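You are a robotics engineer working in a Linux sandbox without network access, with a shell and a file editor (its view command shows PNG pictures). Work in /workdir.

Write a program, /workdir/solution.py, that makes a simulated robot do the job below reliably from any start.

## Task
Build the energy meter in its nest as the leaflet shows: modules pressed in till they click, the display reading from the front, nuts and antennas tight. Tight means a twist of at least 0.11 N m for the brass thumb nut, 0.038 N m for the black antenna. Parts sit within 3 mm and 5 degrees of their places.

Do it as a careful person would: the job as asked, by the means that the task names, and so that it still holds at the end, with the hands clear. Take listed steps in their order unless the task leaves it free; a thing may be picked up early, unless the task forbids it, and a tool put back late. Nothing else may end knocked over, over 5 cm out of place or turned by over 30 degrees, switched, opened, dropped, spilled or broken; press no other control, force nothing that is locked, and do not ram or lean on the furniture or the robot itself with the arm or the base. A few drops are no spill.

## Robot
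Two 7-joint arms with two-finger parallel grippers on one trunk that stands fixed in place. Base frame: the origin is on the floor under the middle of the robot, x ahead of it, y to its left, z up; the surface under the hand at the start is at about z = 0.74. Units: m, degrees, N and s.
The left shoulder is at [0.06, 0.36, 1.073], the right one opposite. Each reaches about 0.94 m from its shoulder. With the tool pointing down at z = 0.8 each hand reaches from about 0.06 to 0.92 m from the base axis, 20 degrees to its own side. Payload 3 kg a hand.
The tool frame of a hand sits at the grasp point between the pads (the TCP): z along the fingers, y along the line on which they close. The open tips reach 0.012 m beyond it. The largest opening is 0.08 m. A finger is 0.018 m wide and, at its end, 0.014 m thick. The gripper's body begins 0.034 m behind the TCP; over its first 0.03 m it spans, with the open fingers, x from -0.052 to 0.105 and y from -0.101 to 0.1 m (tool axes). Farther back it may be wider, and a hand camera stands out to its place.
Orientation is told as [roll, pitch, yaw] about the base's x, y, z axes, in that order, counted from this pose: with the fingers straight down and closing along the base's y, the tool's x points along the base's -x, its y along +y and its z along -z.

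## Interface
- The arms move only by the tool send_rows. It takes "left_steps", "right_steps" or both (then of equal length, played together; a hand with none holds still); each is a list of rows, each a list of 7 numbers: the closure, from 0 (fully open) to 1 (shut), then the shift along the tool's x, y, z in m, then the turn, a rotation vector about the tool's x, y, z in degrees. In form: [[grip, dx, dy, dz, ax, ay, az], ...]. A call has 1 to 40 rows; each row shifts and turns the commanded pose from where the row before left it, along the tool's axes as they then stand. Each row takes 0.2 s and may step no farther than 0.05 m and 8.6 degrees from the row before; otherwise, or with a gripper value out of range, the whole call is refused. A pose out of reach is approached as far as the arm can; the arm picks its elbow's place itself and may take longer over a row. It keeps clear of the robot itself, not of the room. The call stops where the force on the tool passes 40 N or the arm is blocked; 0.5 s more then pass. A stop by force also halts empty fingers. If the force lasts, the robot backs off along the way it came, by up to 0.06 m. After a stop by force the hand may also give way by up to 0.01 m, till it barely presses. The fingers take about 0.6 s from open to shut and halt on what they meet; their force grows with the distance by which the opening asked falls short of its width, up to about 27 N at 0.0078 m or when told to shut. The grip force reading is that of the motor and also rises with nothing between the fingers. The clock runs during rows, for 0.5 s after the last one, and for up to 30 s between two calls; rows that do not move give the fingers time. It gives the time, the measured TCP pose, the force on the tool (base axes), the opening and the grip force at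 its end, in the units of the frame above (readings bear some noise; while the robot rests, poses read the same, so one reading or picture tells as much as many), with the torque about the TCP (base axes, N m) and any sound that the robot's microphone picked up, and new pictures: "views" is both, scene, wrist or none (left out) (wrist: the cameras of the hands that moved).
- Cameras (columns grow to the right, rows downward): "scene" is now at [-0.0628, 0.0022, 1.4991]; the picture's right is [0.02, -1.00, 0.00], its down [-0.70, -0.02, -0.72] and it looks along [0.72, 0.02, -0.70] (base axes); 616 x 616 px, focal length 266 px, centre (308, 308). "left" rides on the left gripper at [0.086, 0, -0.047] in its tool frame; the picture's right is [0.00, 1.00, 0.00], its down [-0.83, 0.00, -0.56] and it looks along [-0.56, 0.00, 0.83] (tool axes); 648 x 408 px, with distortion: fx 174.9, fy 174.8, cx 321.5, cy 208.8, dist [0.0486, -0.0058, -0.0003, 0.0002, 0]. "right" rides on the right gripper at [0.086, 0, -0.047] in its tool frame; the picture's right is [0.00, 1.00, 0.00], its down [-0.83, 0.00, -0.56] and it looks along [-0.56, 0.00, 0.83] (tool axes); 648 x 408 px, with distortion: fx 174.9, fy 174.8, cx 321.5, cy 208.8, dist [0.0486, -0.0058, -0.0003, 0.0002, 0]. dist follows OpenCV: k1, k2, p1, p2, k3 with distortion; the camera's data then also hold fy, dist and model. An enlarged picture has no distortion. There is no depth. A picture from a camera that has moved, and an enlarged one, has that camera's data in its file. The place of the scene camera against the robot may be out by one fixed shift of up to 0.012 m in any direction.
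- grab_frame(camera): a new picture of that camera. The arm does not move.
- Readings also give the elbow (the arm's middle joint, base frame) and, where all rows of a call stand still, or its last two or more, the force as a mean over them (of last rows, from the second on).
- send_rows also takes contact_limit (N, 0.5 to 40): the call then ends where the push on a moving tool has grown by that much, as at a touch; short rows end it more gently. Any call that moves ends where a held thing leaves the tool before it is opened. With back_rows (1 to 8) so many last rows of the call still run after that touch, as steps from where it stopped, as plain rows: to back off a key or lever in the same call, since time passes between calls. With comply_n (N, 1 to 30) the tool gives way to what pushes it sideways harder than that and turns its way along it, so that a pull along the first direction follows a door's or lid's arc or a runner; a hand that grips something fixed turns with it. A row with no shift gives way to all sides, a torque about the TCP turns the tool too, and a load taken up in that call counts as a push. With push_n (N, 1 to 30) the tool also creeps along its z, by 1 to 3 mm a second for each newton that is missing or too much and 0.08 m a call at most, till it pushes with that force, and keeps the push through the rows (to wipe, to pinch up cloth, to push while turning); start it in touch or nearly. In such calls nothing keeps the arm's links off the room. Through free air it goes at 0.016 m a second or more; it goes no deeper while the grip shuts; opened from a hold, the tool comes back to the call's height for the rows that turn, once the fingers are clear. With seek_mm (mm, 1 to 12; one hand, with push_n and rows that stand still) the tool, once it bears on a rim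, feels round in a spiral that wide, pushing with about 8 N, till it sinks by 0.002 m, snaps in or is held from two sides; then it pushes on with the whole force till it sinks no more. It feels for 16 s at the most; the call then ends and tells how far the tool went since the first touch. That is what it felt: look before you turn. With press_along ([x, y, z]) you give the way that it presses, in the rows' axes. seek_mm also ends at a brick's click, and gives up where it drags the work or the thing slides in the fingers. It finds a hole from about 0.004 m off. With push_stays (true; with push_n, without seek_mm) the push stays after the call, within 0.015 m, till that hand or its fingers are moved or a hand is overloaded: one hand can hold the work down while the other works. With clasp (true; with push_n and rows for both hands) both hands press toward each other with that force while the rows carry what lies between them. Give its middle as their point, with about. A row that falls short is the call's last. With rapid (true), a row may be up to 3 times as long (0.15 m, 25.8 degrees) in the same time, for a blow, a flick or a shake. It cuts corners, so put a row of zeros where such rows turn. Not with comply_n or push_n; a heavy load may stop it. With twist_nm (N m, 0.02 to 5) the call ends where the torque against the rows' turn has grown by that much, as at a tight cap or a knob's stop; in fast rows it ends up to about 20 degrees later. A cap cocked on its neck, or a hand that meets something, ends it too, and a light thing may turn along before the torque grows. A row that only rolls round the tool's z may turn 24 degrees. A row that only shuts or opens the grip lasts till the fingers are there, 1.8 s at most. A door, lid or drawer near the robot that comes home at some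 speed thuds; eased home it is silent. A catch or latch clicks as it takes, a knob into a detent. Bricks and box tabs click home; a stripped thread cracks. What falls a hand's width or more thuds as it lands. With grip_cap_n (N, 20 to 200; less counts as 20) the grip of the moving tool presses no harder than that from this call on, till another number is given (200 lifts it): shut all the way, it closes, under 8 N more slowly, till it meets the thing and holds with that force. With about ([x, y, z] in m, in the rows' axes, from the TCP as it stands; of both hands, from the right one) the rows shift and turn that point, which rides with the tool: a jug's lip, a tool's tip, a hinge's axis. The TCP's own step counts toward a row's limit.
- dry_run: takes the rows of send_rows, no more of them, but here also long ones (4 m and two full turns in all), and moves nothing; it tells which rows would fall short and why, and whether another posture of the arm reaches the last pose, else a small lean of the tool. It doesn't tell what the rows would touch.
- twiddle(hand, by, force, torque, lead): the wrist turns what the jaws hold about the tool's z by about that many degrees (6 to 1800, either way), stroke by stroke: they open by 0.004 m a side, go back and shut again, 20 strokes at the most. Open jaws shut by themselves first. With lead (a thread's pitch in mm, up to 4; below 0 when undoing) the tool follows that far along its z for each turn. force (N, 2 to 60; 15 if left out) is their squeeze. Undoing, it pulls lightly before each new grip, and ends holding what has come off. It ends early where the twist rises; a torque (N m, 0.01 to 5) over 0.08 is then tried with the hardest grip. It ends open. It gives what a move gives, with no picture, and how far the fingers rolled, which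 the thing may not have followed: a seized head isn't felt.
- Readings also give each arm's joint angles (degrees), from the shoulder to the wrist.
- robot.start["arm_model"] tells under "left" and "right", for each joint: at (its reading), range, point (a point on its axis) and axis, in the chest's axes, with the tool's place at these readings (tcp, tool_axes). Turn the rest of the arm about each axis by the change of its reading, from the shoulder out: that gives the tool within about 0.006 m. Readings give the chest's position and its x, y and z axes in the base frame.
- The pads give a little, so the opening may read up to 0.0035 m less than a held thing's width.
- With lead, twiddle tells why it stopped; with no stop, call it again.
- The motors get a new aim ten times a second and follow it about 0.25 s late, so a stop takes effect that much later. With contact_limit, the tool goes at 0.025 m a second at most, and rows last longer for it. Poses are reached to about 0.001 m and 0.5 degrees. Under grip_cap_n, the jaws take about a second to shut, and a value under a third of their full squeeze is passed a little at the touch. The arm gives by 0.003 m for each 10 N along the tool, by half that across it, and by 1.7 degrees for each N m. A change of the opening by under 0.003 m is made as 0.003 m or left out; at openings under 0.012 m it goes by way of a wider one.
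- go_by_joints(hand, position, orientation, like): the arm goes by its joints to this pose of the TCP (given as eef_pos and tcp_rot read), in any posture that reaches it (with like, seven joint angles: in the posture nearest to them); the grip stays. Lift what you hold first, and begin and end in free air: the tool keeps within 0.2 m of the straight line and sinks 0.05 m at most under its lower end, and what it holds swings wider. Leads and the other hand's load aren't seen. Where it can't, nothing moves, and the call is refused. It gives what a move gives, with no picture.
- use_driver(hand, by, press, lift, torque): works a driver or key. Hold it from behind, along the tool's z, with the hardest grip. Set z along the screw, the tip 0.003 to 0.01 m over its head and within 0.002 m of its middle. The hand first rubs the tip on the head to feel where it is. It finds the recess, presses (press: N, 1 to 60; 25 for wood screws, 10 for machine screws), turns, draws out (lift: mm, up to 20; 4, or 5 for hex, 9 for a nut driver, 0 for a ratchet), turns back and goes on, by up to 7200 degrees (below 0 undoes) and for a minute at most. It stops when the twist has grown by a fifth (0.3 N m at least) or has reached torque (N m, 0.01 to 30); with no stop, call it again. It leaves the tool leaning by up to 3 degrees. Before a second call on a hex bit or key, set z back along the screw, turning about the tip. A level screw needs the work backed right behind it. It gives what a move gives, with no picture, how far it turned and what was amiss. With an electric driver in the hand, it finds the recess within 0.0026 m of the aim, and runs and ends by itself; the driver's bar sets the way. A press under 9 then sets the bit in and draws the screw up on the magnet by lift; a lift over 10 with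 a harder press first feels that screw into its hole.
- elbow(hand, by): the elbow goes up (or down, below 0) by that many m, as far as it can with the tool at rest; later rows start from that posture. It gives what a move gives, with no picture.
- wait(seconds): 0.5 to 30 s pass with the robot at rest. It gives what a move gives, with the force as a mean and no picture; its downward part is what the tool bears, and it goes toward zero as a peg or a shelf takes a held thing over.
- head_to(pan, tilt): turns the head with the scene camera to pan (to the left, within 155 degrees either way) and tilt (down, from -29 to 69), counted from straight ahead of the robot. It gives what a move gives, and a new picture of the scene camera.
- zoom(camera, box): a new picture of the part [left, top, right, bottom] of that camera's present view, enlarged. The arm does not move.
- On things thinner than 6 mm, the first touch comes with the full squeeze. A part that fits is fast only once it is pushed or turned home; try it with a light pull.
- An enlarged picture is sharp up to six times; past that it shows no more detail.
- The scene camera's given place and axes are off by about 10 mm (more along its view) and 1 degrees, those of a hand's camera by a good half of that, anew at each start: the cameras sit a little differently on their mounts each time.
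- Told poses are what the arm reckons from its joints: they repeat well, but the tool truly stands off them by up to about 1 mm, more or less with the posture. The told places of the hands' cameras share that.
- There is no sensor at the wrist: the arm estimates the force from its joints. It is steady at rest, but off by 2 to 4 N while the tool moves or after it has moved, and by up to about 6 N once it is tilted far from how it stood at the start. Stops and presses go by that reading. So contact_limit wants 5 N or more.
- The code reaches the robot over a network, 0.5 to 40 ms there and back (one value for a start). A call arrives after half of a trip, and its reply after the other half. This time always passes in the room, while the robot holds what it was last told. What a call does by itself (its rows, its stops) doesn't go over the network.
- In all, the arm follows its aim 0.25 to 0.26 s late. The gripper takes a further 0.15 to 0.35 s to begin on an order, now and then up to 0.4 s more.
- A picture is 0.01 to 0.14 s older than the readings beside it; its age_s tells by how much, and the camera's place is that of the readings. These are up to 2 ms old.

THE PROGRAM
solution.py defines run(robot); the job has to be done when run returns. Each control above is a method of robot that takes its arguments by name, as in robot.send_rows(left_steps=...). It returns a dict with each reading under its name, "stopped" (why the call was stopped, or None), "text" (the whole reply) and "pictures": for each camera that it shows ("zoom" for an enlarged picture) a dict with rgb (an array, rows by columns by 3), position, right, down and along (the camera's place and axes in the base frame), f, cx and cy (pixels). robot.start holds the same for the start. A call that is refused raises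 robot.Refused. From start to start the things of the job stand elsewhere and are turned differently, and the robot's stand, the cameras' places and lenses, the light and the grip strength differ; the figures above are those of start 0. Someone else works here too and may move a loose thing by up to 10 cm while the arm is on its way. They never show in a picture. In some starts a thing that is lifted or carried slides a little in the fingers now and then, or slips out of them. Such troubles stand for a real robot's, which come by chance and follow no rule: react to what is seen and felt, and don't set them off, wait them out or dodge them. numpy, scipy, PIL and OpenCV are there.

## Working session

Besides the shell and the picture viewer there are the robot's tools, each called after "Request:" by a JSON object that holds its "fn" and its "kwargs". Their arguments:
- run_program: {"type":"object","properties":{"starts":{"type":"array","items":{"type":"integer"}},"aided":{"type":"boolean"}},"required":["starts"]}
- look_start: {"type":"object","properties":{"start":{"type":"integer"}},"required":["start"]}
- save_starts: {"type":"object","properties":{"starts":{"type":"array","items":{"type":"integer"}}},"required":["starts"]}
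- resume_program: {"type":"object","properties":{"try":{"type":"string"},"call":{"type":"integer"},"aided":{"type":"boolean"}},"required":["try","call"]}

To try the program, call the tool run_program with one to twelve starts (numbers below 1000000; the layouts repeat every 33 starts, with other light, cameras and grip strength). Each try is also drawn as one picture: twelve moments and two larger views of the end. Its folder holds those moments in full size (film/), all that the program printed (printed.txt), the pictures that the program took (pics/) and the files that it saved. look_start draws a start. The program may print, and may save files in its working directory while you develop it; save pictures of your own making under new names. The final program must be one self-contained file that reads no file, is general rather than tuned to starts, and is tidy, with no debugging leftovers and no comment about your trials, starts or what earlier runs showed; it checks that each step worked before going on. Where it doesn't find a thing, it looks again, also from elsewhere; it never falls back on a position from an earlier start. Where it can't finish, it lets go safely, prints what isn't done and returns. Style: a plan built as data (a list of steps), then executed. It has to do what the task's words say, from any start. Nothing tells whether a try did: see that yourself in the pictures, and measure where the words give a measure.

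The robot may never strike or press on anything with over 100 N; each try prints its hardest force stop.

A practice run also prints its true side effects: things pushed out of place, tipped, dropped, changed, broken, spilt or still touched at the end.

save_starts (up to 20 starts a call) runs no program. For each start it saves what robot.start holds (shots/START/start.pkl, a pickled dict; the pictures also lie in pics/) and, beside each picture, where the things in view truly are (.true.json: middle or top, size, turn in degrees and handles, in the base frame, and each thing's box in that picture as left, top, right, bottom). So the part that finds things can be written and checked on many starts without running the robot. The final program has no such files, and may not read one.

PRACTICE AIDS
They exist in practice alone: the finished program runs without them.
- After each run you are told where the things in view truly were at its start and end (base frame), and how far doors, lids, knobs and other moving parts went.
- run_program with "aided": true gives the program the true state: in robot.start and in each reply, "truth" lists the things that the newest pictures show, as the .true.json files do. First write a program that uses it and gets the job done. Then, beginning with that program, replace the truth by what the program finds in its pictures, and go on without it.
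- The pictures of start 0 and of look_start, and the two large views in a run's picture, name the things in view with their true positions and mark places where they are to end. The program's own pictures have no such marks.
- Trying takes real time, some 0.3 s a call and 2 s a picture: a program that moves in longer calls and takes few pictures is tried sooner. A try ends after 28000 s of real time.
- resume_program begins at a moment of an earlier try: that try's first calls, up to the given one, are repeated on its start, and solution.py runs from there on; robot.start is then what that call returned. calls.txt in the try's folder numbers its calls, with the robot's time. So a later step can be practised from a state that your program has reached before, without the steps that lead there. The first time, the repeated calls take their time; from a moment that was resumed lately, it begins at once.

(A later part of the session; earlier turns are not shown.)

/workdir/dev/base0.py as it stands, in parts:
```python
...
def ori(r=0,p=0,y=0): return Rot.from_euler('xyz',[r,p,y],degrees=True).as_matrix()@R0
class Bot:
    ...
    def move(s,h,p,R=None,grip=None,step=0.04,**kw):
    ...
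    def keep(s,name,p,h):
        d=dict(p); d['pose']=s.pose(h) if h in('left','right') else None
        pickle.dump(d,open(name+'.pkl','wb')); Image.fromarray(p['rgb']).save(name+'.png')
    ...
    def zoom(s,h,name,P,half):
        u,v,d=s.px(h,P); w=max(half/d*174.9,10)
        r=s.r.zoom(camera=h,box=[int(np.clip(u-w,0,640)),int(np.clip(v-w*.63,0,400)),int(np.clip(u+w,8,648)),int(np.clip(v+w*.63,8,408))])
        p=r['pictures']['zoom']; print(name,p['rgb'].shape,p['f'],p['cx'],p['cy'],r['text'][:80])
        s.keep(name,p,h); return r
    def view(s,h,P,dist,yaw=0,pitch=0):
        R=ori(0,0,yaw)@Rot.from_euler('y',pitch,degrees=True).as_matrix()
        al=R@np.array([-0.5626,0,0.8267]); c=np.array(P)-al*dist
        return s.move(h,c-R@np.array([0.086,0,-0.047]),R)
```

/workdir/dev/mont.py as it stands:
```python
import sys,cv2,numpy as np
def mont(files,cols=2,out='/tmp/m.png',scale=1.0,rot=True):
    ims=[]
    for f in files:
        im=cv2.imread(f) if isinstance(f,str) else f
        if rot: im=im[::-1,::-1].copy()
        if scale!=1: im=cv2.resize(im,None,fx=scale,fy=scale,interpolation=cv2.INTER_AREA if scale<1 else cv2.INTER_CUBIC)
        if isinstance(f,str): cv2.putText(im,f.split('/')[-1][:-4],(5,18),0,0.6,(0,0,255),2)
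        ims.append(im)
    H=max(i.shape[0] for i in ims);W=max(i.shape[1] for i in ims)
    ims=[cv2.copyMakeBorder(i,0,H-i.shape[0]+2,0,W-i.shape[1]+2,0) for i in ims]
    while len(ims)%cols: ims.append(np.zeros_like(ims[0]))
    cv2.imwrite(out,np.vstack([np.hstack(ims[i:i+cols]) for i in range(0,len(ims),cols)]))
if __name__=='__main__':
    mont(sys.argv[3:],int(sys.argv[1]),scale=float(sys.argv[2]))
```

View /tmp/m1.png

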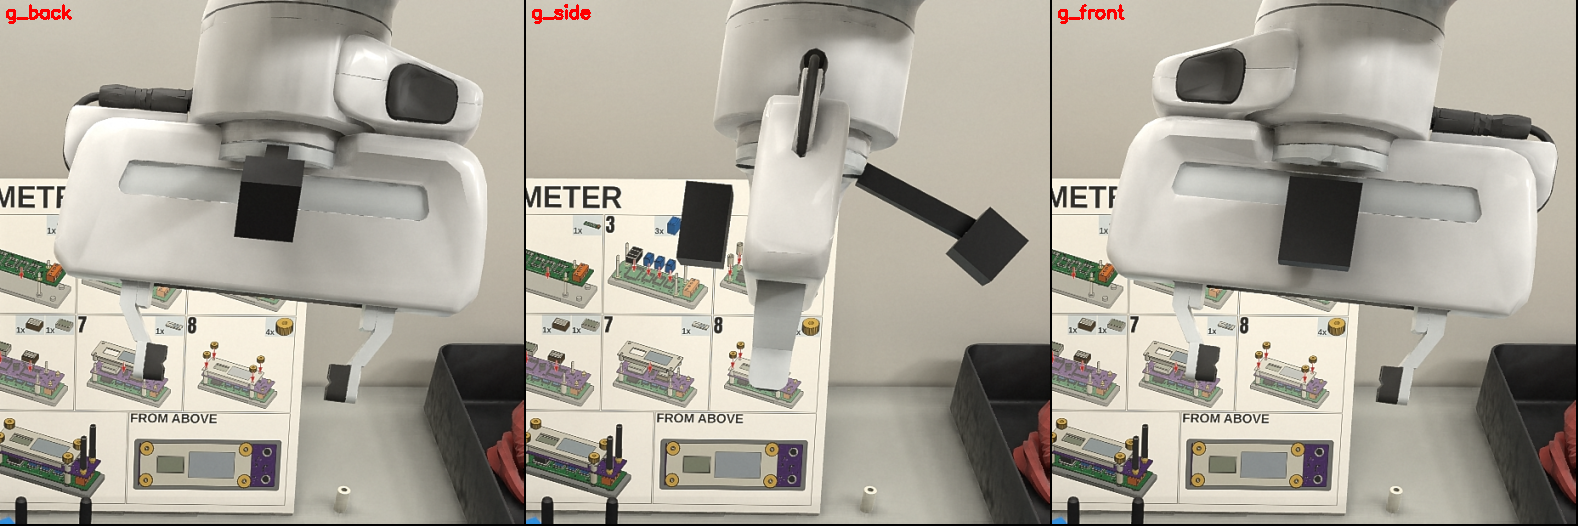

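View /tmp/m.png

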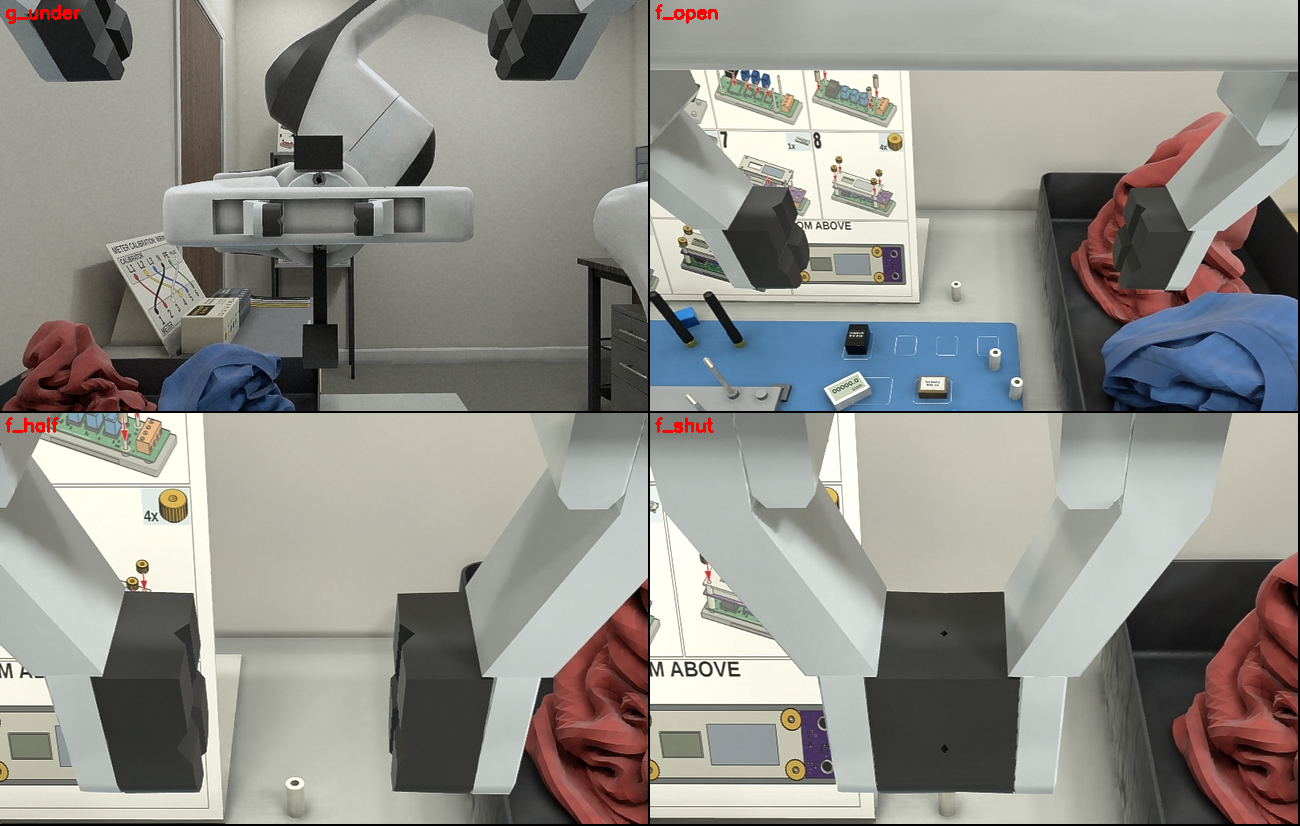

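```bash
cd /workdir; cat dev/base0.py > solution.py; cat >> solution.py <<'EOF'
import sys
def run(robot):
    sys.stdout=open('log.txt','w')
    b=Bot(robot); h='left'
    def show(tag): print(tag,b.last[h+'_eef_pos'],b.last[h+'_tcp_rot'],b.last[h+'_contact_force'],b.last['clock'],flush=True)
    b.move('right',[0.45,-0.45,1.05],ori())
    b.move(h,[0.66,0.05,0.92],ori()); show('a')
    for i in range(2): b.last=robot.wait(seconds=0.5); show('wait')
    for i in range(3): b.last=robot.send_rows(left_steps=[[0,0,0,0,0,0,0]]); show('zero')
    for i in range(6): b.last=robot.send_rows(left_steps=[[0,0,0.0003,0,0,0,0]]); show('y+.3')
    for i in range(4): b.last=robot.send_rows(left_steps=[[0,0,-0.0003,0,0,0,0]]+[[0]*7]*2); show('y-.3')
    for i in range(4): b.last=robot.send_rows(left_steps=[[0,0,0,0.005,0,0,0]]); show('z5')
    for i in range(4): b.last=robot.send_rows(left_steps=[[0,0,0,-0.005,0,0,0]]+[[0]*7]*3); show('z-5')
    for i in range(3): b.last=robot.send_rows(left_steps=[[0,0.04,0,0,0,0,0]]*2+[[0,-0.04,0,0,0,0,0]]*2); show('xx')
    for i in range(2): b.last=robot.wait(seconds=0.5); show('wait')
    k=0
    for yaw,pitch,d in [(0,0,.22),(0,25,.2),(0,-15,.27),(-90,0,.22),(-90,25,.22),(-45,10,.2),(45,10,.22),(80,10,.24),(-140,15,.25)]:
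        b.view(h,[0.68,0.12,0.77],d,yaw,pitch); b.last=robot.wait(seconds=0.5)
        b.zoom(h,f'v{k}_nest',[0.665,0.0,0.78],0.125); b.zoom(h,f'v{k}_green',[0.735,0.22,0.765],0.115); b.zoom(h,f'v{k}_purple',[0.599,0.212,0.76],0.13); k+=1
    b.move(h,[0.45,0.1,0.95],ori(),grip=0); b.last=robot.wait(seconds=0.5)
    def fz(name,box):
        r=robot.zoom(camera=h,box=box); p=r['pictures']['zoom']; p['gap']=b.last[h+'_finger_gap']; b.keep(name,p,h)
    fz('fo_a',[150,250,290,338]); fz('fo_b',[355,250,495,338]); fz('fo_all',[130,170,515,410-2])
    b.move(h,[0.45,0.1,0.95],ori(),grip=0.7); b.last=robot.wait(seconds=0.5); fz('fh',[245,255,400,353])
    b.move(h,[0.45,0.1,0.95],ori(),grip=1); b.last=robot.wait(seconds=0.5); fz('fs',[255,260,390,345])
    sys.stdout.flush()
EOF
```

```text
(no output)
```

Request:
{"fn": "run_program", "kwargs": {"starts": [0]}}

```text
start 0: the program ran to its end; ended at 72 s after 86 calls; force stops 0; side effects: none; picture: runs/006_start0/film.png
truly, at the start (base frame, m): green power board middle [0.735, 0.22, 0.765], turned -90.0 degrees; purple logic board middle [0.599, 0.212, 0.76], turned 33.0 degrees; white meter cover middle [0.505, 0.0, 0.753], turned 59.0 degrees; cream spacer middle [0.473, -0.211, 0.752], turned -94.0 degrees; cream spacer middle [0.835, -0.285, 0.752], turned 55.0 degrees; cream spacer middle [0.674, -0.352, 0.76], turned -150.0 degrees; cream spacer middle [0.714, -0.331, 0.76], turned -146.0 degrees; black supply module middle [0.747, -0.175, 0.756], turned -90.0 degrees; blue transformer middle [0.781, 0.034, 0.755], turned 16.0 degrees; blue transformer middle [0.545, -0.375, 0.749], turned -119.0 degrees; blue transformer middle [0.635, -0.286, 0.755], turned 115.0 degrees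; display module middle [0.674, -0.176, 0.754], turned -54.0 degrees; brown radio module middle [0.68, -0.265, 0.754], turned -90.0 degrees; brass thumb nut middle [0.56, -0.165, 0.754], turned -90.0 degrees; brass thumb nut middle [0.56, -0.217, 0.754], turned -90.0 degrees; brass thumb nut middle [0.56, -0.269, 0.754], turned -90.0 degrees
truly, at the end (base frame, m): green power board middle [0.735, 0.22, 0.765], turned -90.0 degrees; purple logic board middle [0.599, 0.212, 0.76], turned 33.0 degrees; white meter cover middle [0.505, 0.0, 0.753], turned 59.0 degrees; cream spacer middle [0.473, -0.211, 0.752], turned -94.0 degrees; cream spacer middle [0.835, -0.285, 0.752], turned 55.0 degrees; cream spacer middle [0.674, -0.352, 0.76], turned -150.0 degrees; cream spacer middle [0.714, -0.331, 0.76], turned -146.0 degrees; black supply module middle [0.747, -0.175, 0.756], turned -90.0 degrees; blue transformer middle [0.781, 0.034, 0.755], turned 16.0 degrees; blue transformer middle [0.545, -0.375, 0.749], turned -119.0 degrees; blue transformer middle [0.635, -0.286, 0.755], turned 115.0 degrees; display module middle [0.674, -0.176, 0.754], turned -54.0 degrees; brown radio module middle [0.68, -0.265, 0.754], turned -90.0 degrees; brass thumb nut middle [0.56, -0.165, 0.754], turned -90.0 degrees; brass thumb nut middle [0.56, -0.217, 0.754], turned -90.0 degrees; brass thumb nut middle [0.56, -0.269, 0.754], turned -90.0 degrees
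```

```bash
cd /workdir/runs/006_start0; grep -v times log.txt; python3 ../../dev/mont.py 3 0.8 fo_a.png fo_b.png fo_all.png fh.png fs.png v0_nest.png v3_nest.png v3_green.png v6_nest.png
```

```text
move right [ 0.45 -0.45  1.05] err [1.  0.  0.3] [0.  0.  0.1] stop None t 2.1
move left [0.66 0.05 0.92] err [ 0.  -0.3  0.2] [0.1 0.  0.1] stop None t 3.8
a [0.66, 0.0497, 0.9202] [0.1, 0.0, 0.1] [-1.5, 0.0, 0.0] 3.8
wait [0.6599, 0.0499, 0.9202] [0.0, 0.0, 0.0] [-0.8, 0.7, 0.0] 4.8
wait [0.6599, 0.0499, 0.9202] [0.0, 0.0, 0.0] [-0.9, 0.7, 0.0] 5.8
zero [0.6599, 0.0499, 0.9202] [0.0, 0.0, 0.0] [-0.9, 0.7, 0.0] 6.5
zero [0.6599, 0.0499, 0.9202] [0.0, 0.0, 0.0] [-0.9, 0.7, 0.0] 7.3
zero [0.6599, 0.0499, 0.9202] [0.0, 0.0, 0.0] [-0.9, 0.7, 0.0] 8.0
y+.3 [0.6599, 0.0499, 0.9202] [0.0, 0.0, 0.0] [-0.9, 0.7, 0.0] 8.7
y+.3 [0.66, 0.0511, 0.9202] [0.0, 0.0, 0.0] [0.1, 1.0, -0.8] 9.4
y+.3 [0.66, 0.0511, 0.9203] [0.0, 0.0, 0.0] [0.1, 1.0, -0.8] 10.1
y+.3 [0.66, 0.0511, 0.9202] [0.0, 0.0, 0.0] [0.1, 1.0, -0.8] 10.8
y+.3 [0.66, 0.0511, 0.9202] [0.0, 0.0, 0.0] [0.1, 1.1, -0.8] 11.6
y+.3 [0.66, 0.0521, 0.92] [0.0, 0.0, 0.0] [1.0, 0.8, -0.4] 12.3
y-.3 [0.66, 0.052, 0.92] [0.0, 0.0, 0.0] [1.0, 0.8, -0.5] 13.4
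y-.3 [0.6601, 0.0512, 0.92] [0.0, 0.0, 0.0] [1.0, 0.6, -1.2] 14.5
y-.3 [0.6601, 0.0512, 0.92] [0.0, 0.0, 0.0] [1.1, 0.6, -1.2] 15.6
y-.3 [0.6601, 0.0512, 0.92] [0.0, 0.0, 0.0] [1.1, 0.6, -1.2] 16.7
z5 [0.66, 0.051, 0.9147] [0.0, 0.0, 0.0] [0.7, -0.5, -0.7] 17.4
z5 [0.6601, 0.0508, 0.9092] [0.0, 0.0, 0.0] [0.5, -0.2, 1.2] 18.1
z5 [0.6604, 0.0507, 0.9048] [0.0, 0.0, 0.0] [-0.5, 0.2, 0.6] 18.9
z5 [0.6604, 0.0505, 0.9003] [0.0, 0.0, 0.0] [0.2, 0.2, 1.1] 19.6
z-5 [0.6604, 0.0504, 0.9053] [0.0, 0.0, 0.0] [1.0, -1.6, 0.1] 20.9
z-5 [0.6603, 0.0505, 0.9097] [0.0, 0.0, 0.0] [1.2, -0.4, -0.5] 22.2
z-5 [0.6602, 0.0508, 0.9151] [0.0, 0.0, 0.0] [0.0, -1.9, 0.0] 23.5
z-5 [0.6601, 0.0507, 0.9203] [0.0, 0.0, 0.0] [0.5, -0.4, -1.7] 24.8
xx [0.6597, 0.0503, 0.9206] [0.0, 0.1, 0.0] [1.3, 1.1, 0.8] 26.1
xx [0.6599, 0.0505, 0.9197] [0.0, 0.1, 0.0] [0.3, -0.7, -1.0] 27.6
xx [0.6598, 0.0507, 0.9206] [0.0, 0.2, 0.0] [-1.2, -1.9, 0.5] 28.9
wait [0.66, 0.0507, 0.9202] [0.0, 0.0, 0.0] [-0.1, -1.0, 0.1] 29.9
wait [0.66, 0.0507, 0.9201] [0.0, 0.0, 0.0] [-0.1, -1.0, 0.2] 30.9
move left [0.6422 0.12   0.9049] err [ 0.2 -0.8 -0.1] [-0.2 -0.1 -0. ] stop None t 31.9
move left [0.706  0.12   0.8885] err [0.7 0.1 0. ] [ 0.   0.  -0.1] stop None t 34.8
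move left [0.5707 0.12   0.9231] err [-0.3 -0.1 -0.2] [ 0.  -0.2  0. ] stop None t 38.2
move left [0.68   0.1578 0.9049] err [-0.2  0.2  0.6] [-0.   0.2  0.2] stop None t 42.6
move left [0.68   0.0972 0.9082] err [-0.2  0.4 -0.4] [ 0.  -0.4 -0.1] stop None t 45.4
move left [0.6761 0.1239 0.8911] err [ 0.3  0.9 -0.9] [0.  0.3 0.3] stop None t 48.6
move left [0.6703 0.1103 0.9094] err [-0.1 -1.1  1. ] [ 0.2 -0.2 -0.3] stop None t 53.0
move left [0.6762 0.0983 0.9276] err [0.  0.3 0.2] [-0.2  0.1  0.3] stop None t 56.1
move left [0.6888 0.1274 0.9384] err [ -7.2 -17.3  -5.9] [  1.8   3.  -81.1] stop None t 60.1
move left [0.45 0.1  0.95] err [-0.4  0.7  0.2] [-0.1  0.  -0.3] stop None t 65.8
move left [0.45 0.1  0.95] err [-0.3  0.3  0.1] [ 0.4 -0.  -0.2] stop None t 68.8
move left [0.45 0.1  0.95] err [0.6 0.5 0.2] [-0.1 -0.   0.3] stop None t 71.2
```

View /tmp/m.png

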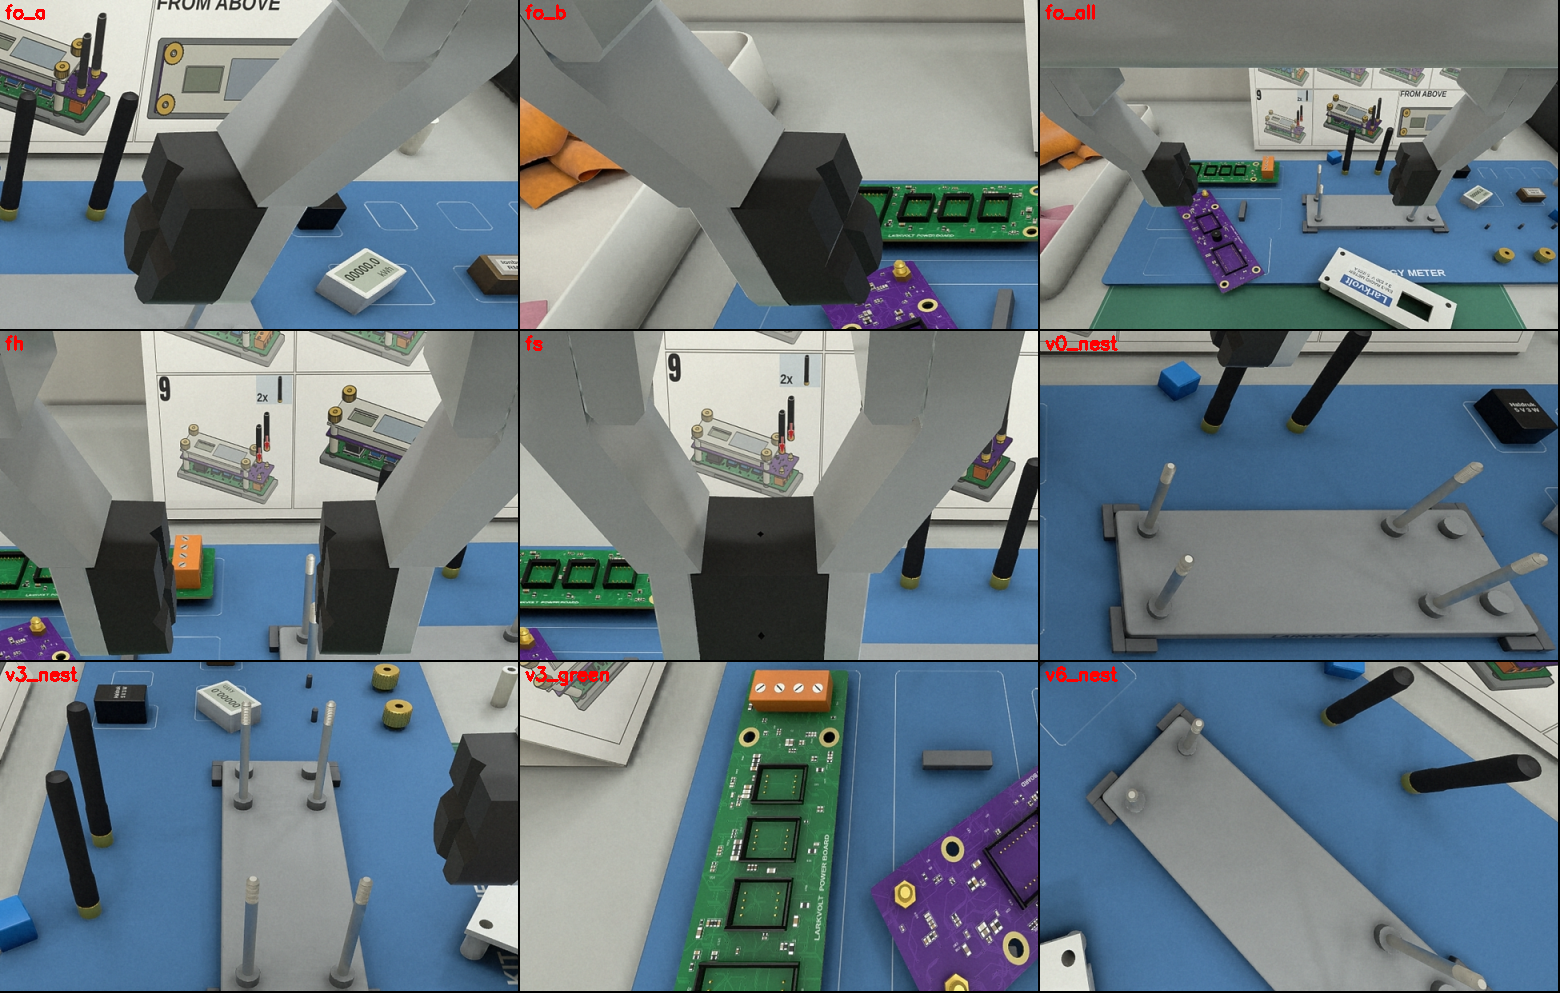

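```bash
cd /workdir
cat > dev/geo.py <<'EOF'
import numpy as np, pickle, cv2
from scipy.spatial.transform import Rotation as Rot
from scipy.optimize import least_squares
class Cam:
    def __init__(s,p,d=np.zeros(6)):
        A=np.array([p['right'],p['down'],p['along']]).T; u,_,vt=np.linalg.svd(A); A=u@vt
        s.c=np.array(p['position'])+A@d[:3]; s.A=A@Rot.from_rotvec(d[3:]).as_matrix()
        s.f,s.cx,s.cy=p['f'],p['cx'],p['cy']; s.rgb=p['rgb']
    def px(s,P):
        q=(np.asarray(P)-s.c)@s.A
        return np.stack([s.cx-.5+s.f*q[...,0]/q[...,2],s.cy-.5+s.f*q[...,1]/q[...,2]],-1)
    def ray(s,uv):
        uv=np.asarray(uv,float); return np.stack([(uv[...,0]+.5-s.cx)/s.f,(uv[...,1]+.5-s.cy)/s.f,np.ones(uv.shape[:-1])],-1)@s.A.T
    def at(s,uv,z):
        r=s.ray(uv); return s.c+r*((z-s.c[2])/r[...,2])[...,None]
    def rect(s,o,ex,ey,w,h,res):
        a,b=np.meshgrid((np.arange(int(w/res))+.5)*res-w/2,(np.arange(int(h/res))+.5)*res-h/2)
        uv=s.px(np.array(o)+a[...,None]*np.array(ex)+b[...,None]*np.array(ey)).astype(np.float32)
        return cv2.remap(s.rgb,uv[...,0],uv[...,1],cv2.INTER_CUBIC)
def load(f): return pickle.load(open(f,'rb'))
def rings(cam):
    im=cv2.GaussianBlur(cam.rgb.astype(np.float32),(0,0),0.7)
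    m=((im[...,0]>im[...,2]*1.2)&(im[...,0]>im[...,1]*0.95)&(im[...,0]<im[...,1]*1.35)&(im[...,0]>85)).astype(np.uint8)
    cs,hi=cv2.findContours(m,cv2.RETR_CCOMP,cv2.CHAIN_APPROX_NONE); out=[]
    for c,h in zip(cs,hi[0]):
        if h[3]<0 and h[2]>=0 and len(c)>25:
            e=cv2.fitEllipse(c); 
            if abs(cv2.contourArea(c)/(np.pi*e[1][0]*e[1][1]/4)-1)<0.04:
                W=cam.at(c[:,0].astype(float),0.76)[:,:2]*1000; e2=cv2.fitEllipse(W.astype(np.float32))
                out.append((cam.px(np.array([*e2[0],760])/1000),np.array(e2[0])/1000,e2[1]))
    return out
EOF
cat > dev/ba.py <<'EOF'
import sys; sys.path.insert(0,'/workdir/dev')
from geo import *
D='/workdir/runs/006_start0/'
G=[[0.735+b,0.22-a,0.7586] for a in(-.08,.05) for b in(-.021,.021)]
c,s=np.cos(np.radians(33)),np.sin(np.radians(33))
G+=[[0.599+c*a-s*b,0.212+s*a+c*b,0.757] for a in(-.08,.05) for b in(-.021,.021)]
G=np.array(G); obs=[]; pics={}
for k in range(9):
    for n in('green','purple'):
        p=load(D+f'v{k}_{n}.pkl'); pics[k,n]=p
        for uv,W,ax in rings(Cam(p)):
            d=np.linalg.norm(G[:,:2]-W,axis=1); j=d.argmin()
            if d[j]<0.018 and 7<min(ax)<13: obs.append((k,n,j,uv))
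print(len(obs))
def res(x):
    d=x[:6]; P=x[6:30].reshape(8,3); e=x[30:].reshape(9,6)
    cams={key:Cam(p,d+e[key[0]]) for key,p in pics.items()}
    r=[(cams[k,n].px(P[j])-uv)/0.25 for k,n,j,uv in obs]
    return np.r_[np.ravel(r),(e/np.array([3e-4]*3+[5e-4]*3)).ravel()]
s=least_squares(res,np.r_[np.zeros(6),G.ravel(),np.zeros(54)],x_scale=1e-3,loss='soft_l1')
x=s.x; print('d',x[:3]*1000,np.degrees(x[3:6])); P=x[6:30].reshape(8,3); print(np.round(P*1000,2))
print('rms px',np.sqrt(np.mean(s.fun[:2*len(obs)]**2))*.25); print(np.round(x[30:].reshape(9,6)*[1e3,1e3,1e3,57.3,57.3,57.3],2))
C=np.linalg.inv(s.jac.T@s.jac); print('sd',np.sqrt(np.diag(C))[:6]*[1e3,1e3,1e3,57.3,57.3,57.3])
for a,b in[(0,1),(2,3),(0,2),(1,3),(4,5),(6,7),(4,6),(5,7)]: print(round(np.linalg.norm(P[a]-P[b])*1000,2),end=' ')
pickle.dump((x[:6],x[30:].reshape(9,6),P),open('/workdir/dev/ba0.pkl','wb'))
EOF
python3 dev/ba.py
```

```text
73
d [-2.38609606  7.66998388 -4.73594532] [ 0.01469    -0.28173374  0.19523069]
[[714.13 300.03 758.32]
 [756.17 299.82 758.53]
 [714.03 169.48 758.4 ]
 [756.14 169.41 758.49]
 [542.4  150.83 750.  ]
 [519.68 186.27 752.74]
 [652.3  221.08 755.63]
 [629.55 256.5  758.28]]
rms px 0.10096220987110065
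[[-0.02 -0.03 -0.15  0.    0.   -0.01]
 [-0.1   0.13  0.03 -0.01  0.    0.  ]
 [ 0.24  0.11  0.02 -0.01  0.01 -0.  ]
 [ 0.01 -0.12  0.25  0.   -0.01  0.02]
 [-0.19 -0.07  0.06 -0.   -0.02  0.  ]
 [ 0.03 -0.   -0.06  0.    0.    0.  ]
 [ 0.03  0.04 -0.01  0.    0.    0.  ]
 [-0.14 -0.01 -0.08  0.   -0.01 -0.01]
 [ 0.16 -0.03 -0.01  0.    0.01 -0.02]]
sd [0.25366888 0.32289098 1.73728947 0.03745201 0.05843279 0.11207606]
42.05 42.11 130.56 130.41 42.19 42.18 130.55 130.52 
```

```bash
cd /workdir; sed -i 's|    return np.r_\[np.ravel(r),|    L=[(np.linalg.norm(P[a]-P[b])-l)/2e-5 for a,b,l in[(0,1,.042),(2,3,.042),(0,2,.13),(1,3,.13),(4,5,.042),(6,7,.042),(4,6,.13),(5,7,.13)]]\n    return np.r_[np.ravel(r),L,|' dev/ba.py; python3 dev/ba.py
cat > dev/m1.py <<'EOF'
import sys; sys.path.insert(0,'/workdir/dev')
from geo import *
from mont import mont
D='/workdir/runs/006_start0/'
d,e,P=load('/workdir/dev/ba0.pkl')
def cam(k,n): return Cam(load(D+f'v{k}_{n}.pkl'),d+e[k])
def frame(Q):
    ex=(Q[2]+Q[3]-Q[0]-Q[1]); ex/=np.linalg.norm(ex); ey=Q[1]+Q[3]-Q[0]-Q[2]; ey-=ex*(ey@ex); ey/=np.linalg.norm(ey)
    if np.cross(ex,ey)[2]<0: ey=-ey
    return Q.mean(0)+ex*.015,ex,ey,np.cross(ex,ey)
def grid(im,w,h,res,step=10):
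    im=im[...,::-1].copy()
    for x in range(-int(w*500)//step*step,int(w*500)+1,step):
        u=int((x/1000+w/2)/res); cv2.line(im,(u,0),(u,8),(0,0,255),1); cv2.putText(im,str(x),(u-8,20),0,.4,(0,255,255),1)
    for y in range(-int(h*500)//step*step,int(h*500)+1,step):
        v=int((-y/1000+h/2)/res); cv2.line(im,(0,v),(8,v),(0,0,255),1); cv2.putText(im,str(y),(10,v+4),0,.4,(0,255,255),1)
    return im
if __name__=='__main__':
    ims=[]
    o,ex,ey,ez=frame(P[:4]); print(o,ex,ey)
    ims.append(grid(cam(1,'green').rect(o,ex,-ey,.2,.07,.000133),.2,.07,.000133))
    o,ex,ey,ez=frame(P[4:]); print(o,ex,ey)
    ims.append(grid(cam(1,'purple').rect(o,ex,-ey,.2,.07,.000133),.2,.07,.000133))
    mont(ims,1,rot=False)
EOF
python3 dev/m1.py
```

```text
73
d [-2.42589062  7.59164404 -3.66593144] [ 0.02369874 -0.26750576  0.17679257]
[[713.88 299.29 758.21]
 [755.88 299.26 758.26]
 [713.86 169.29 758.26]
 [755.85 169.26 758.27]
 [542.94 150.67 749.91]
 [520.29 185.93 752.65]
 [652.35 220.67 755.5 ]
 [629.69 255.94 758.16]]
rms px 0.10773433208111273
[[-0.03 -0.06 -0.16  0.    0.   -0.01]
 [-0.09  0.16 -0.02 -0.01  0.    0.  ]
 [ 0.24  0.08  0.16 -0.    0.01 -0.  ]
 [ 0.01 -0.14  0.23  0.   -0.01  0.02]
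 [-0.22 -0.02  0.06 -0.   -0.02  0.  ]
 [ 0.02 -0.01 -0.13  0.    0.   -0.  ]
 [ 0.03  0.04 -0.04  0.    0.    0.  ]
 [-0.12 -0.   -0.02 -0.   -0.01 -0.01]
 [ 0.18 -0.04 -0.04  0.    0.01 -0.01]]
sd [0.24344273 0.30520691 0.54941721 0.03521029 0.05435865 0.10604228]
42.0 42.0 130.0 130.0 42.0 42.0 130.0 130.0 [0.73486416 0.21927521 0.75825207] [-1.82830447e-04 -9.99999957e-01  2.31231559e-04] [ 9.99999682e-01 -1.82650832e-04  7.76558092e-04]
[0.59893988 0.21137862 0.75469456] [0.84157707 0.538449   0.04266978] [-0.54013548  0.83913468  0.06408314]
```

View /tmp/m.png

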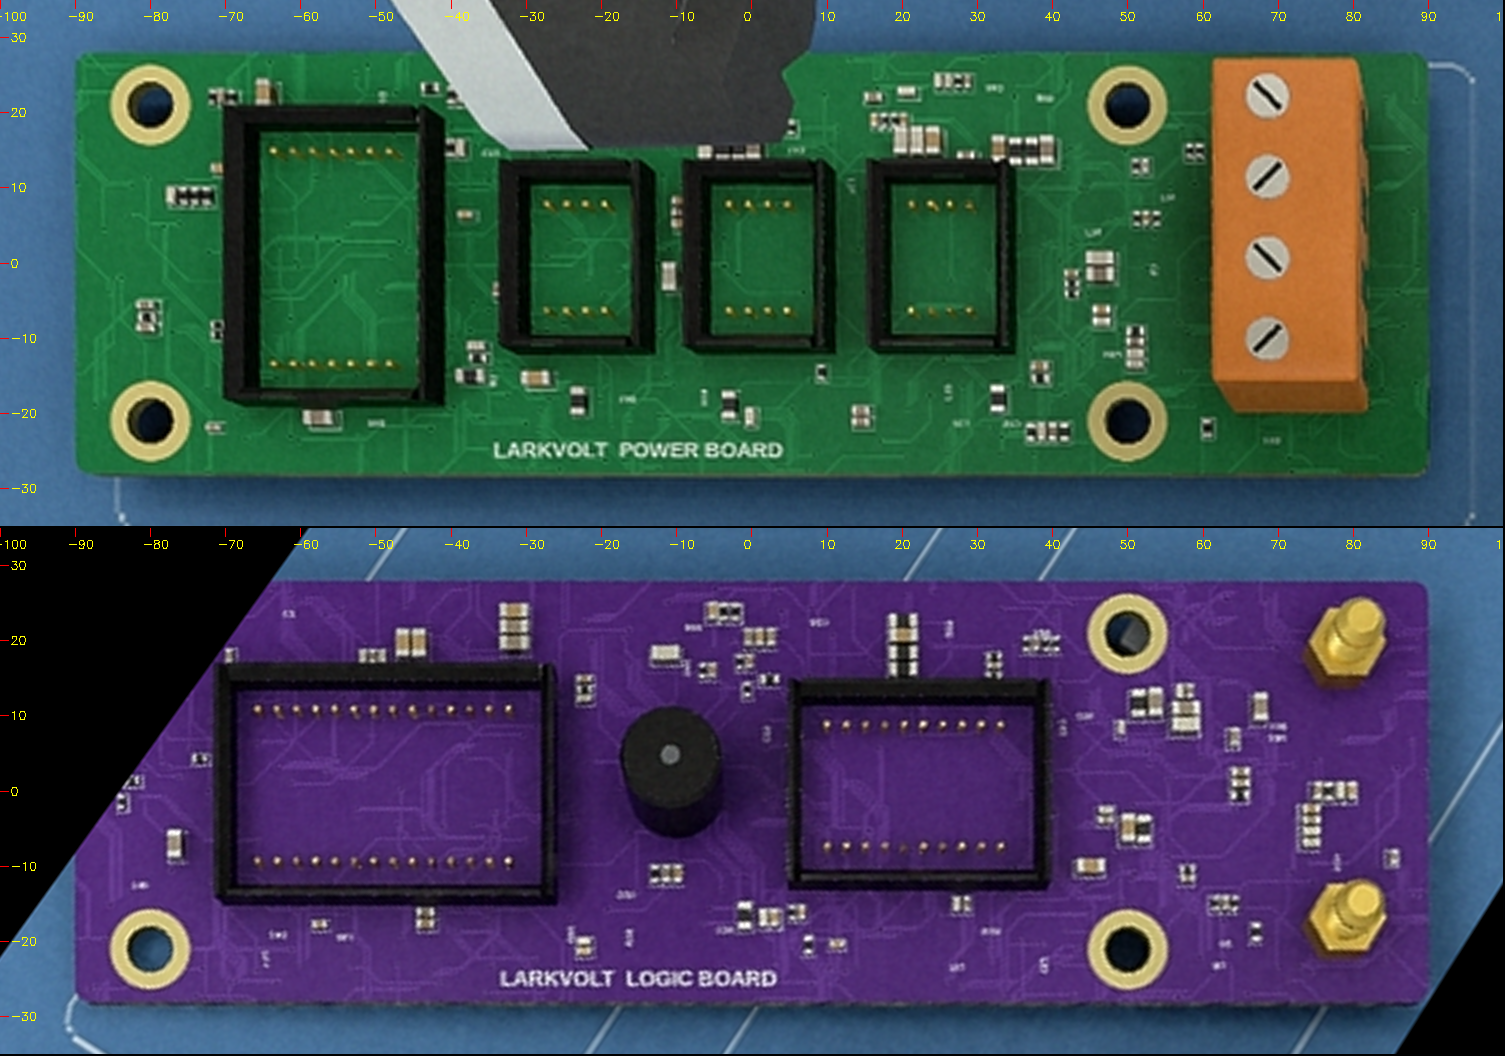

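```bash
cd /workdir; cat > dev/m2.py <<'EOF'
import sys; sys.path.insert(0,'/workdir/dev')
from m1 import *
# side elevations: rectify onto vertical planes
ims=[]
c=cam(2,'nest')
ims.append(grid(c.rect([0.644,0,0.78],[0,-1,0],[0,0,-1],.2,.09,.000133),.2,.09,.000133,5))
c=cam(1,'nest')
ims.append(grid(c.rect([0.665,0,0.756],[0,-1,0],[-1,0,0],.2,.09,.000133),.2,.09,.000133,5))
mont(ims,1,rot=False)
EOF
python3 dev/m2.py
```

```text
(no output)
```

View /tmp/m.png

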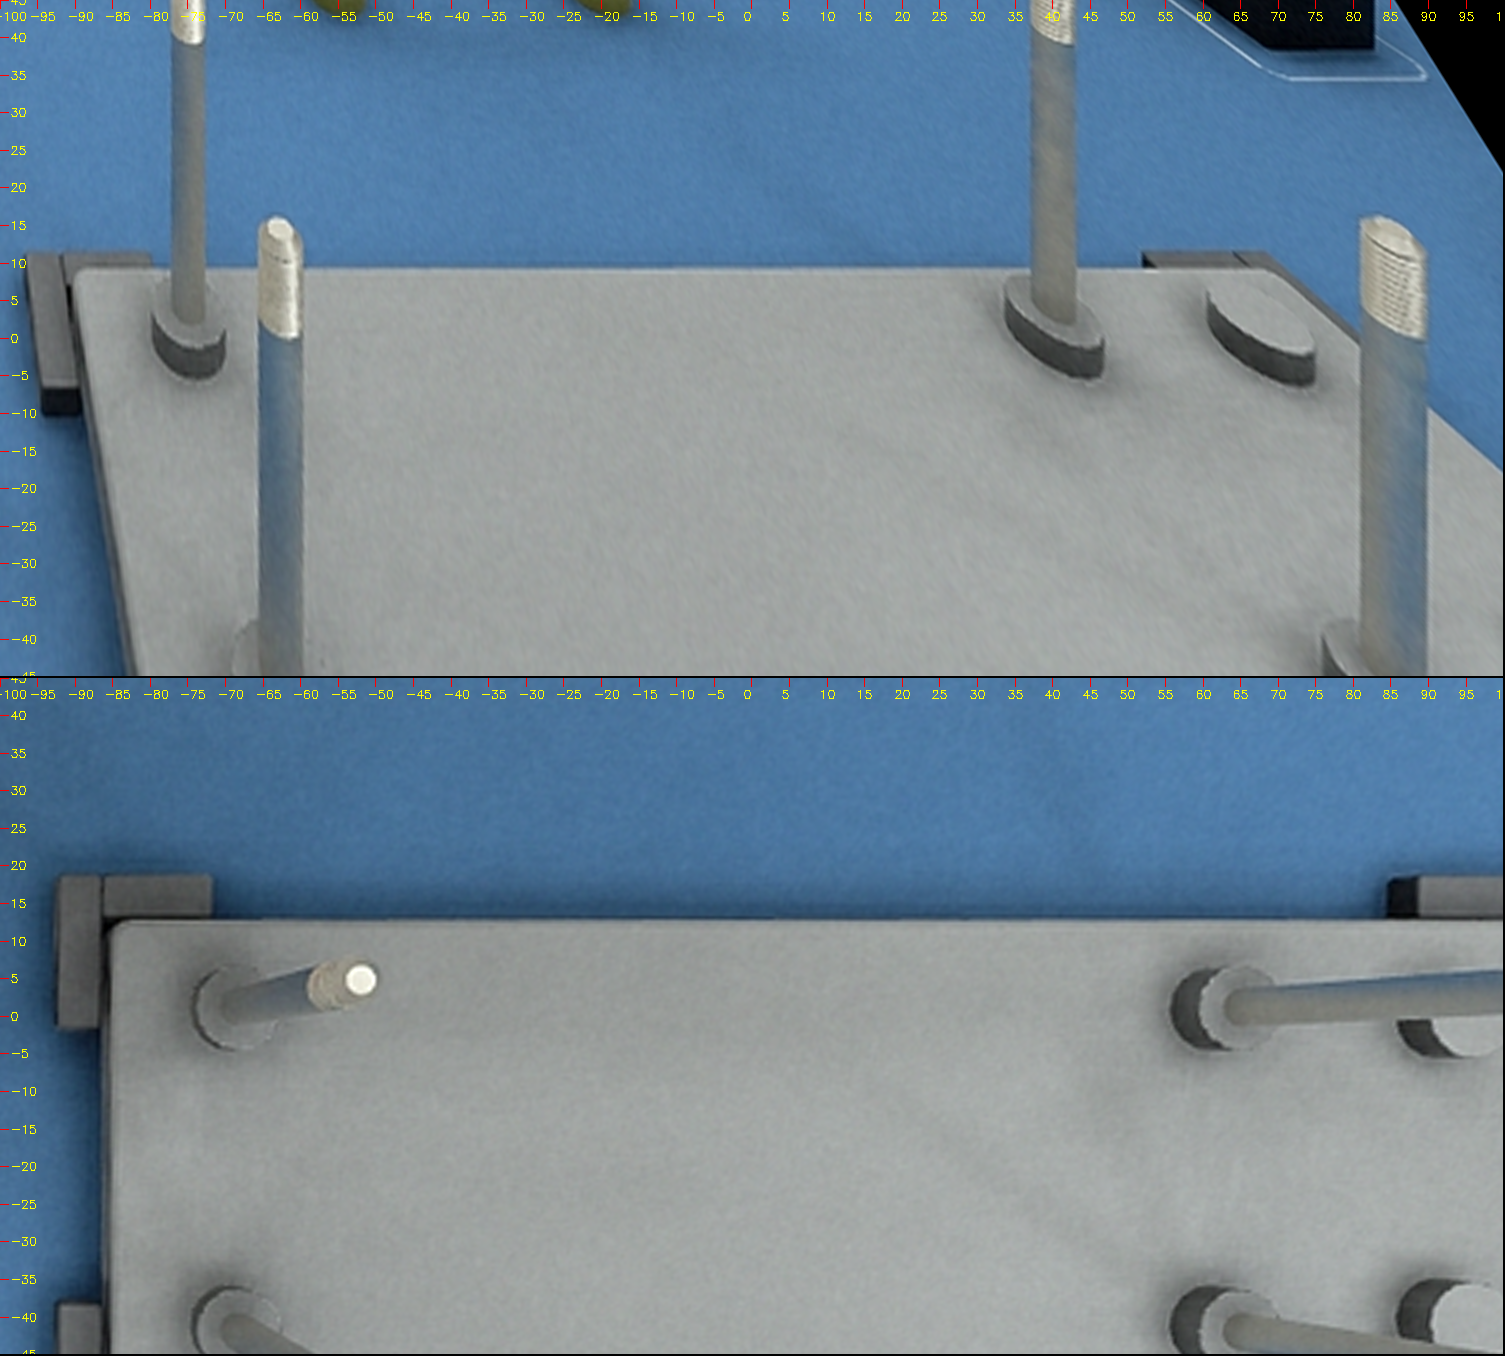

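```bash
cd /workdir; cat > dev/ef.py <<'EOF'
import sys; sys.path.insert(0,'/workdir/dev')
from geo import *
from mont import mont
def seg(a,b,n=12,m=0.08):
    a,b=np.array(a,float),np.array(b,float); t=np.linspace(m,1-m,n)[:,None]
    return np.hstack([a+(b-a)*t,np.tile((b-a)/np.linalg.norm(b-a),(n,1))])
def circ(c,r,n=16,a0=0,a1=2*np.pi):
    a=a0+(a1-a0)*(np.arange(n)+.5)/n; z=0*a
    return np.hstack([np.array(c)+r*np.c_[np.cos(a),np.sin(a),z],np.c_[-np.sin(a),np.cos(a),z]])
def rect(c,hx,hy,n=10,m=.12):
    q=np.array(c)+np.array([[-hx,-hy,0],[hx,-hy,0],[hx,hy,0],[-hx,hy,0]])
    return np.vstack([seg(q[i],q[(i+1)%4],n,m) for i in range(4)])
def rod(c,r,z0,z1,eye,n=10):
    d=eye[:2]-np.array(c[:2]); L=np.linalg.norm(d); a=np.arctan2(d[1],d[0]); b=np.arccos(min(r/L,1))
    return np.vstack([seg([c[0]+r*np.cos(a+s*b),c[1]+r*np.sin(a+s*b),z0],[c[0]+r*np.cos(a+s*b),c[1]+r*np.sin(a+s*b),z1],n) for s in(1,-1)])
def arc(c,r,eye,near,n=10,w=1.3):
    d=eye[:2]-np.array(c[:2]); a=np.arctan2(d[1],d[0])+(0 if near else np.pi); return circ(c,r,n,a-w,a+w)
def search(img,uv,n,reach):
    s=np.arange(-reach-1,reach+1.01,.5); t=np.c_[-n[:,1],n[:,0]]; prof=0
    for k in(-1,0,1):
        q=(uv[:,None]+k*t[:,None]+s[None,:,None]*n[:,None]).astype(np.float32)
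        prof=prof+cv2.remap(img,q[...,0],q[...,1],cv2.INTER_LINEAR,borderMode=cv2.BORDER_REPLICATE)/3
    g=np.linalg.norm(prof[:,2:]-prof[:,:-2],axis=2); s=s[1:-1]
    pk=(g[:,1:-1]>=g[:,2:])&(g[:,1:-1]>g[:,:-2]); sc=np.where(pk,g[:,1:-1]*np.exp(-.5*(s[1:-1]/reach)**2*2),0)
    j=sc.argmax(1)+1; i=np.arange(len(j)); a,b,c=g[i,j-1],g[i,j],g[i,j+1]
    off=s[j]+.25*(a-c)/np.minimum(a-2*b+c,-1e-6)
    h,w=img.shape[:2]; ok=(sc.max(1)>0.12)&(uv[:,0]>3)&(uv[:,0]<w-4)&(uv[:,1]>3)&(uv[:,1]<h-4)
    return np.where(ok,off,0),ok
def fit(cams,model,x,sig,reaches=(8,5,3,2,2),draw=None,names=None,cols=2,scale=1):
    x=np.array(x,float); x0=x.copy(); sig=np.array(sig,float)
    ims=[cv2.GaussianBlur(np.sqrt(c.rgb.astype(np.float32)),(0,0),.7) for c in cams]
    for reach in reaches:
        M=[]
        for c,im in zip(cams,ims):
            E=model(x,c); uv=c.px(E[:,:3]); t=c.px(E[:,:3]+E[:,3:]*1e-2)-uv; t/=np.linalg.norm(t,axis=1)[:,None]+1e-12; n=np.c_[t[:,1],-t[:,0]]
            off,ok=search(im,uv,n,reach); M.append((uv+off[:,None]*n,n,ok))
        def res(x): return np.concatenate([(((c.px(model(x,c)[:,:3])-q)*n).sum(1))[ok] for c,(q,n,ok) in zip(cams,M)])
        for it in range(6):
            r=res(x); J=np.array([(res(x+1e-3*e)-r)/1e-3 for e in np.eye(len(x))]).T
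            w=1/(1+(r/(reach*.2))**2)/.25; H=J.T@(J*w[:,None])+np.diag(1/sig**2)
            x=x-np.linalg.solve(H,J.T@(w*r)+(x-x0)/sig**2)
    r=res(x); print('n',len(r),'med',np.median(abs(r)).round(2),'inl',np.mean(abs(r)<.7).round(2))
    if names: print(' '.join(f'{n}={v:.2f}({s:.2f})' for n,v,s in zip(names.split(),x,np.sqrt(np.diag(np.linalg.inv(H))))))
    if draw is not None:
        out=[]
        for i in draw:
            c=cams[i]; im=cv2.resize(c.rgb[...,::-1],None,fx=scale,fy=scale,interpolation=cv2.INTER_CUBIC); uv=c.px(model(x,c)[:,:3]); q,n,ok=M[i]
            for p,g in zip(uv,ok&(abs(((uv-q)*n).sum(1))<.7)): cv2.circle(im,tuple((((p+.5)*scale-.5)*16).astype(int)),14,(0,255,0) if g else (0,0,255),-1,cv2.LINE_AA,4)
            out.append(im)
        mont(out,cols)
    return x
def mm(c):
    c.c=c.c*1000; return c
def place(E,R,t): return np.hstack([E[:,:3]@R.T+t,E[:,3:]@R.T])
def rz(a): return Rot.from_euler('z',a,degrees=True).as_matrix()
EOF
cat > dev/m3.py <<'EOF'
from ef import *
import m1
cams=[mm(m1.cam(k,'nest')) for k in (0,1,2,3,4,5,6,7)]
def nest(x,c):
    R=rz(x[2]-90); t=np.array([x[0],x[1],0]); eye=R.T@(c.c-t); hl,hw,zt,rb,zb,rs,zs,rt,xo=x[3:12]
    E=[rect([xo,0,zt],hl,hw,20)]
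    for a in(-80,50):
        for b in(-21,21):
            E+=[rod([a,b],rs,zb+6,zs-14,eye),arc([a,b,zb],rb,eye,True),arc([a,b,zt],rb,eye,True),circ([a,b,zs],rt,8)]
    return place(np.vstack(E),R,t)
x=fit(cams,nest,[645,-10.5,0,95,33,756,5.5,760,2.5,815,1.5,0],[5,5,2,3,3,3,1,3,1,5,1,2],draw=[0,3,5,6],names='x y yaw hl hw zt rb zb rs zs rt xo',reaches=(12,8,5,3,2,2))
EOF
cd dev; python3 m3.py
```

```text
n 1768 med 0.23 inl 0.94
x=644.80(0.01) y=-10.63(0.01) yaw=-0.02(0.01) hl=95.74(0.03) hw=32.86(0.02) zt=756.42(0.04) rb=5.28(0.02) zb=761.32(0.04) rs=2.47(0.01) zs=813.74(0.03) rt=1.37(0.01) xo=-0.11(0.03)
```

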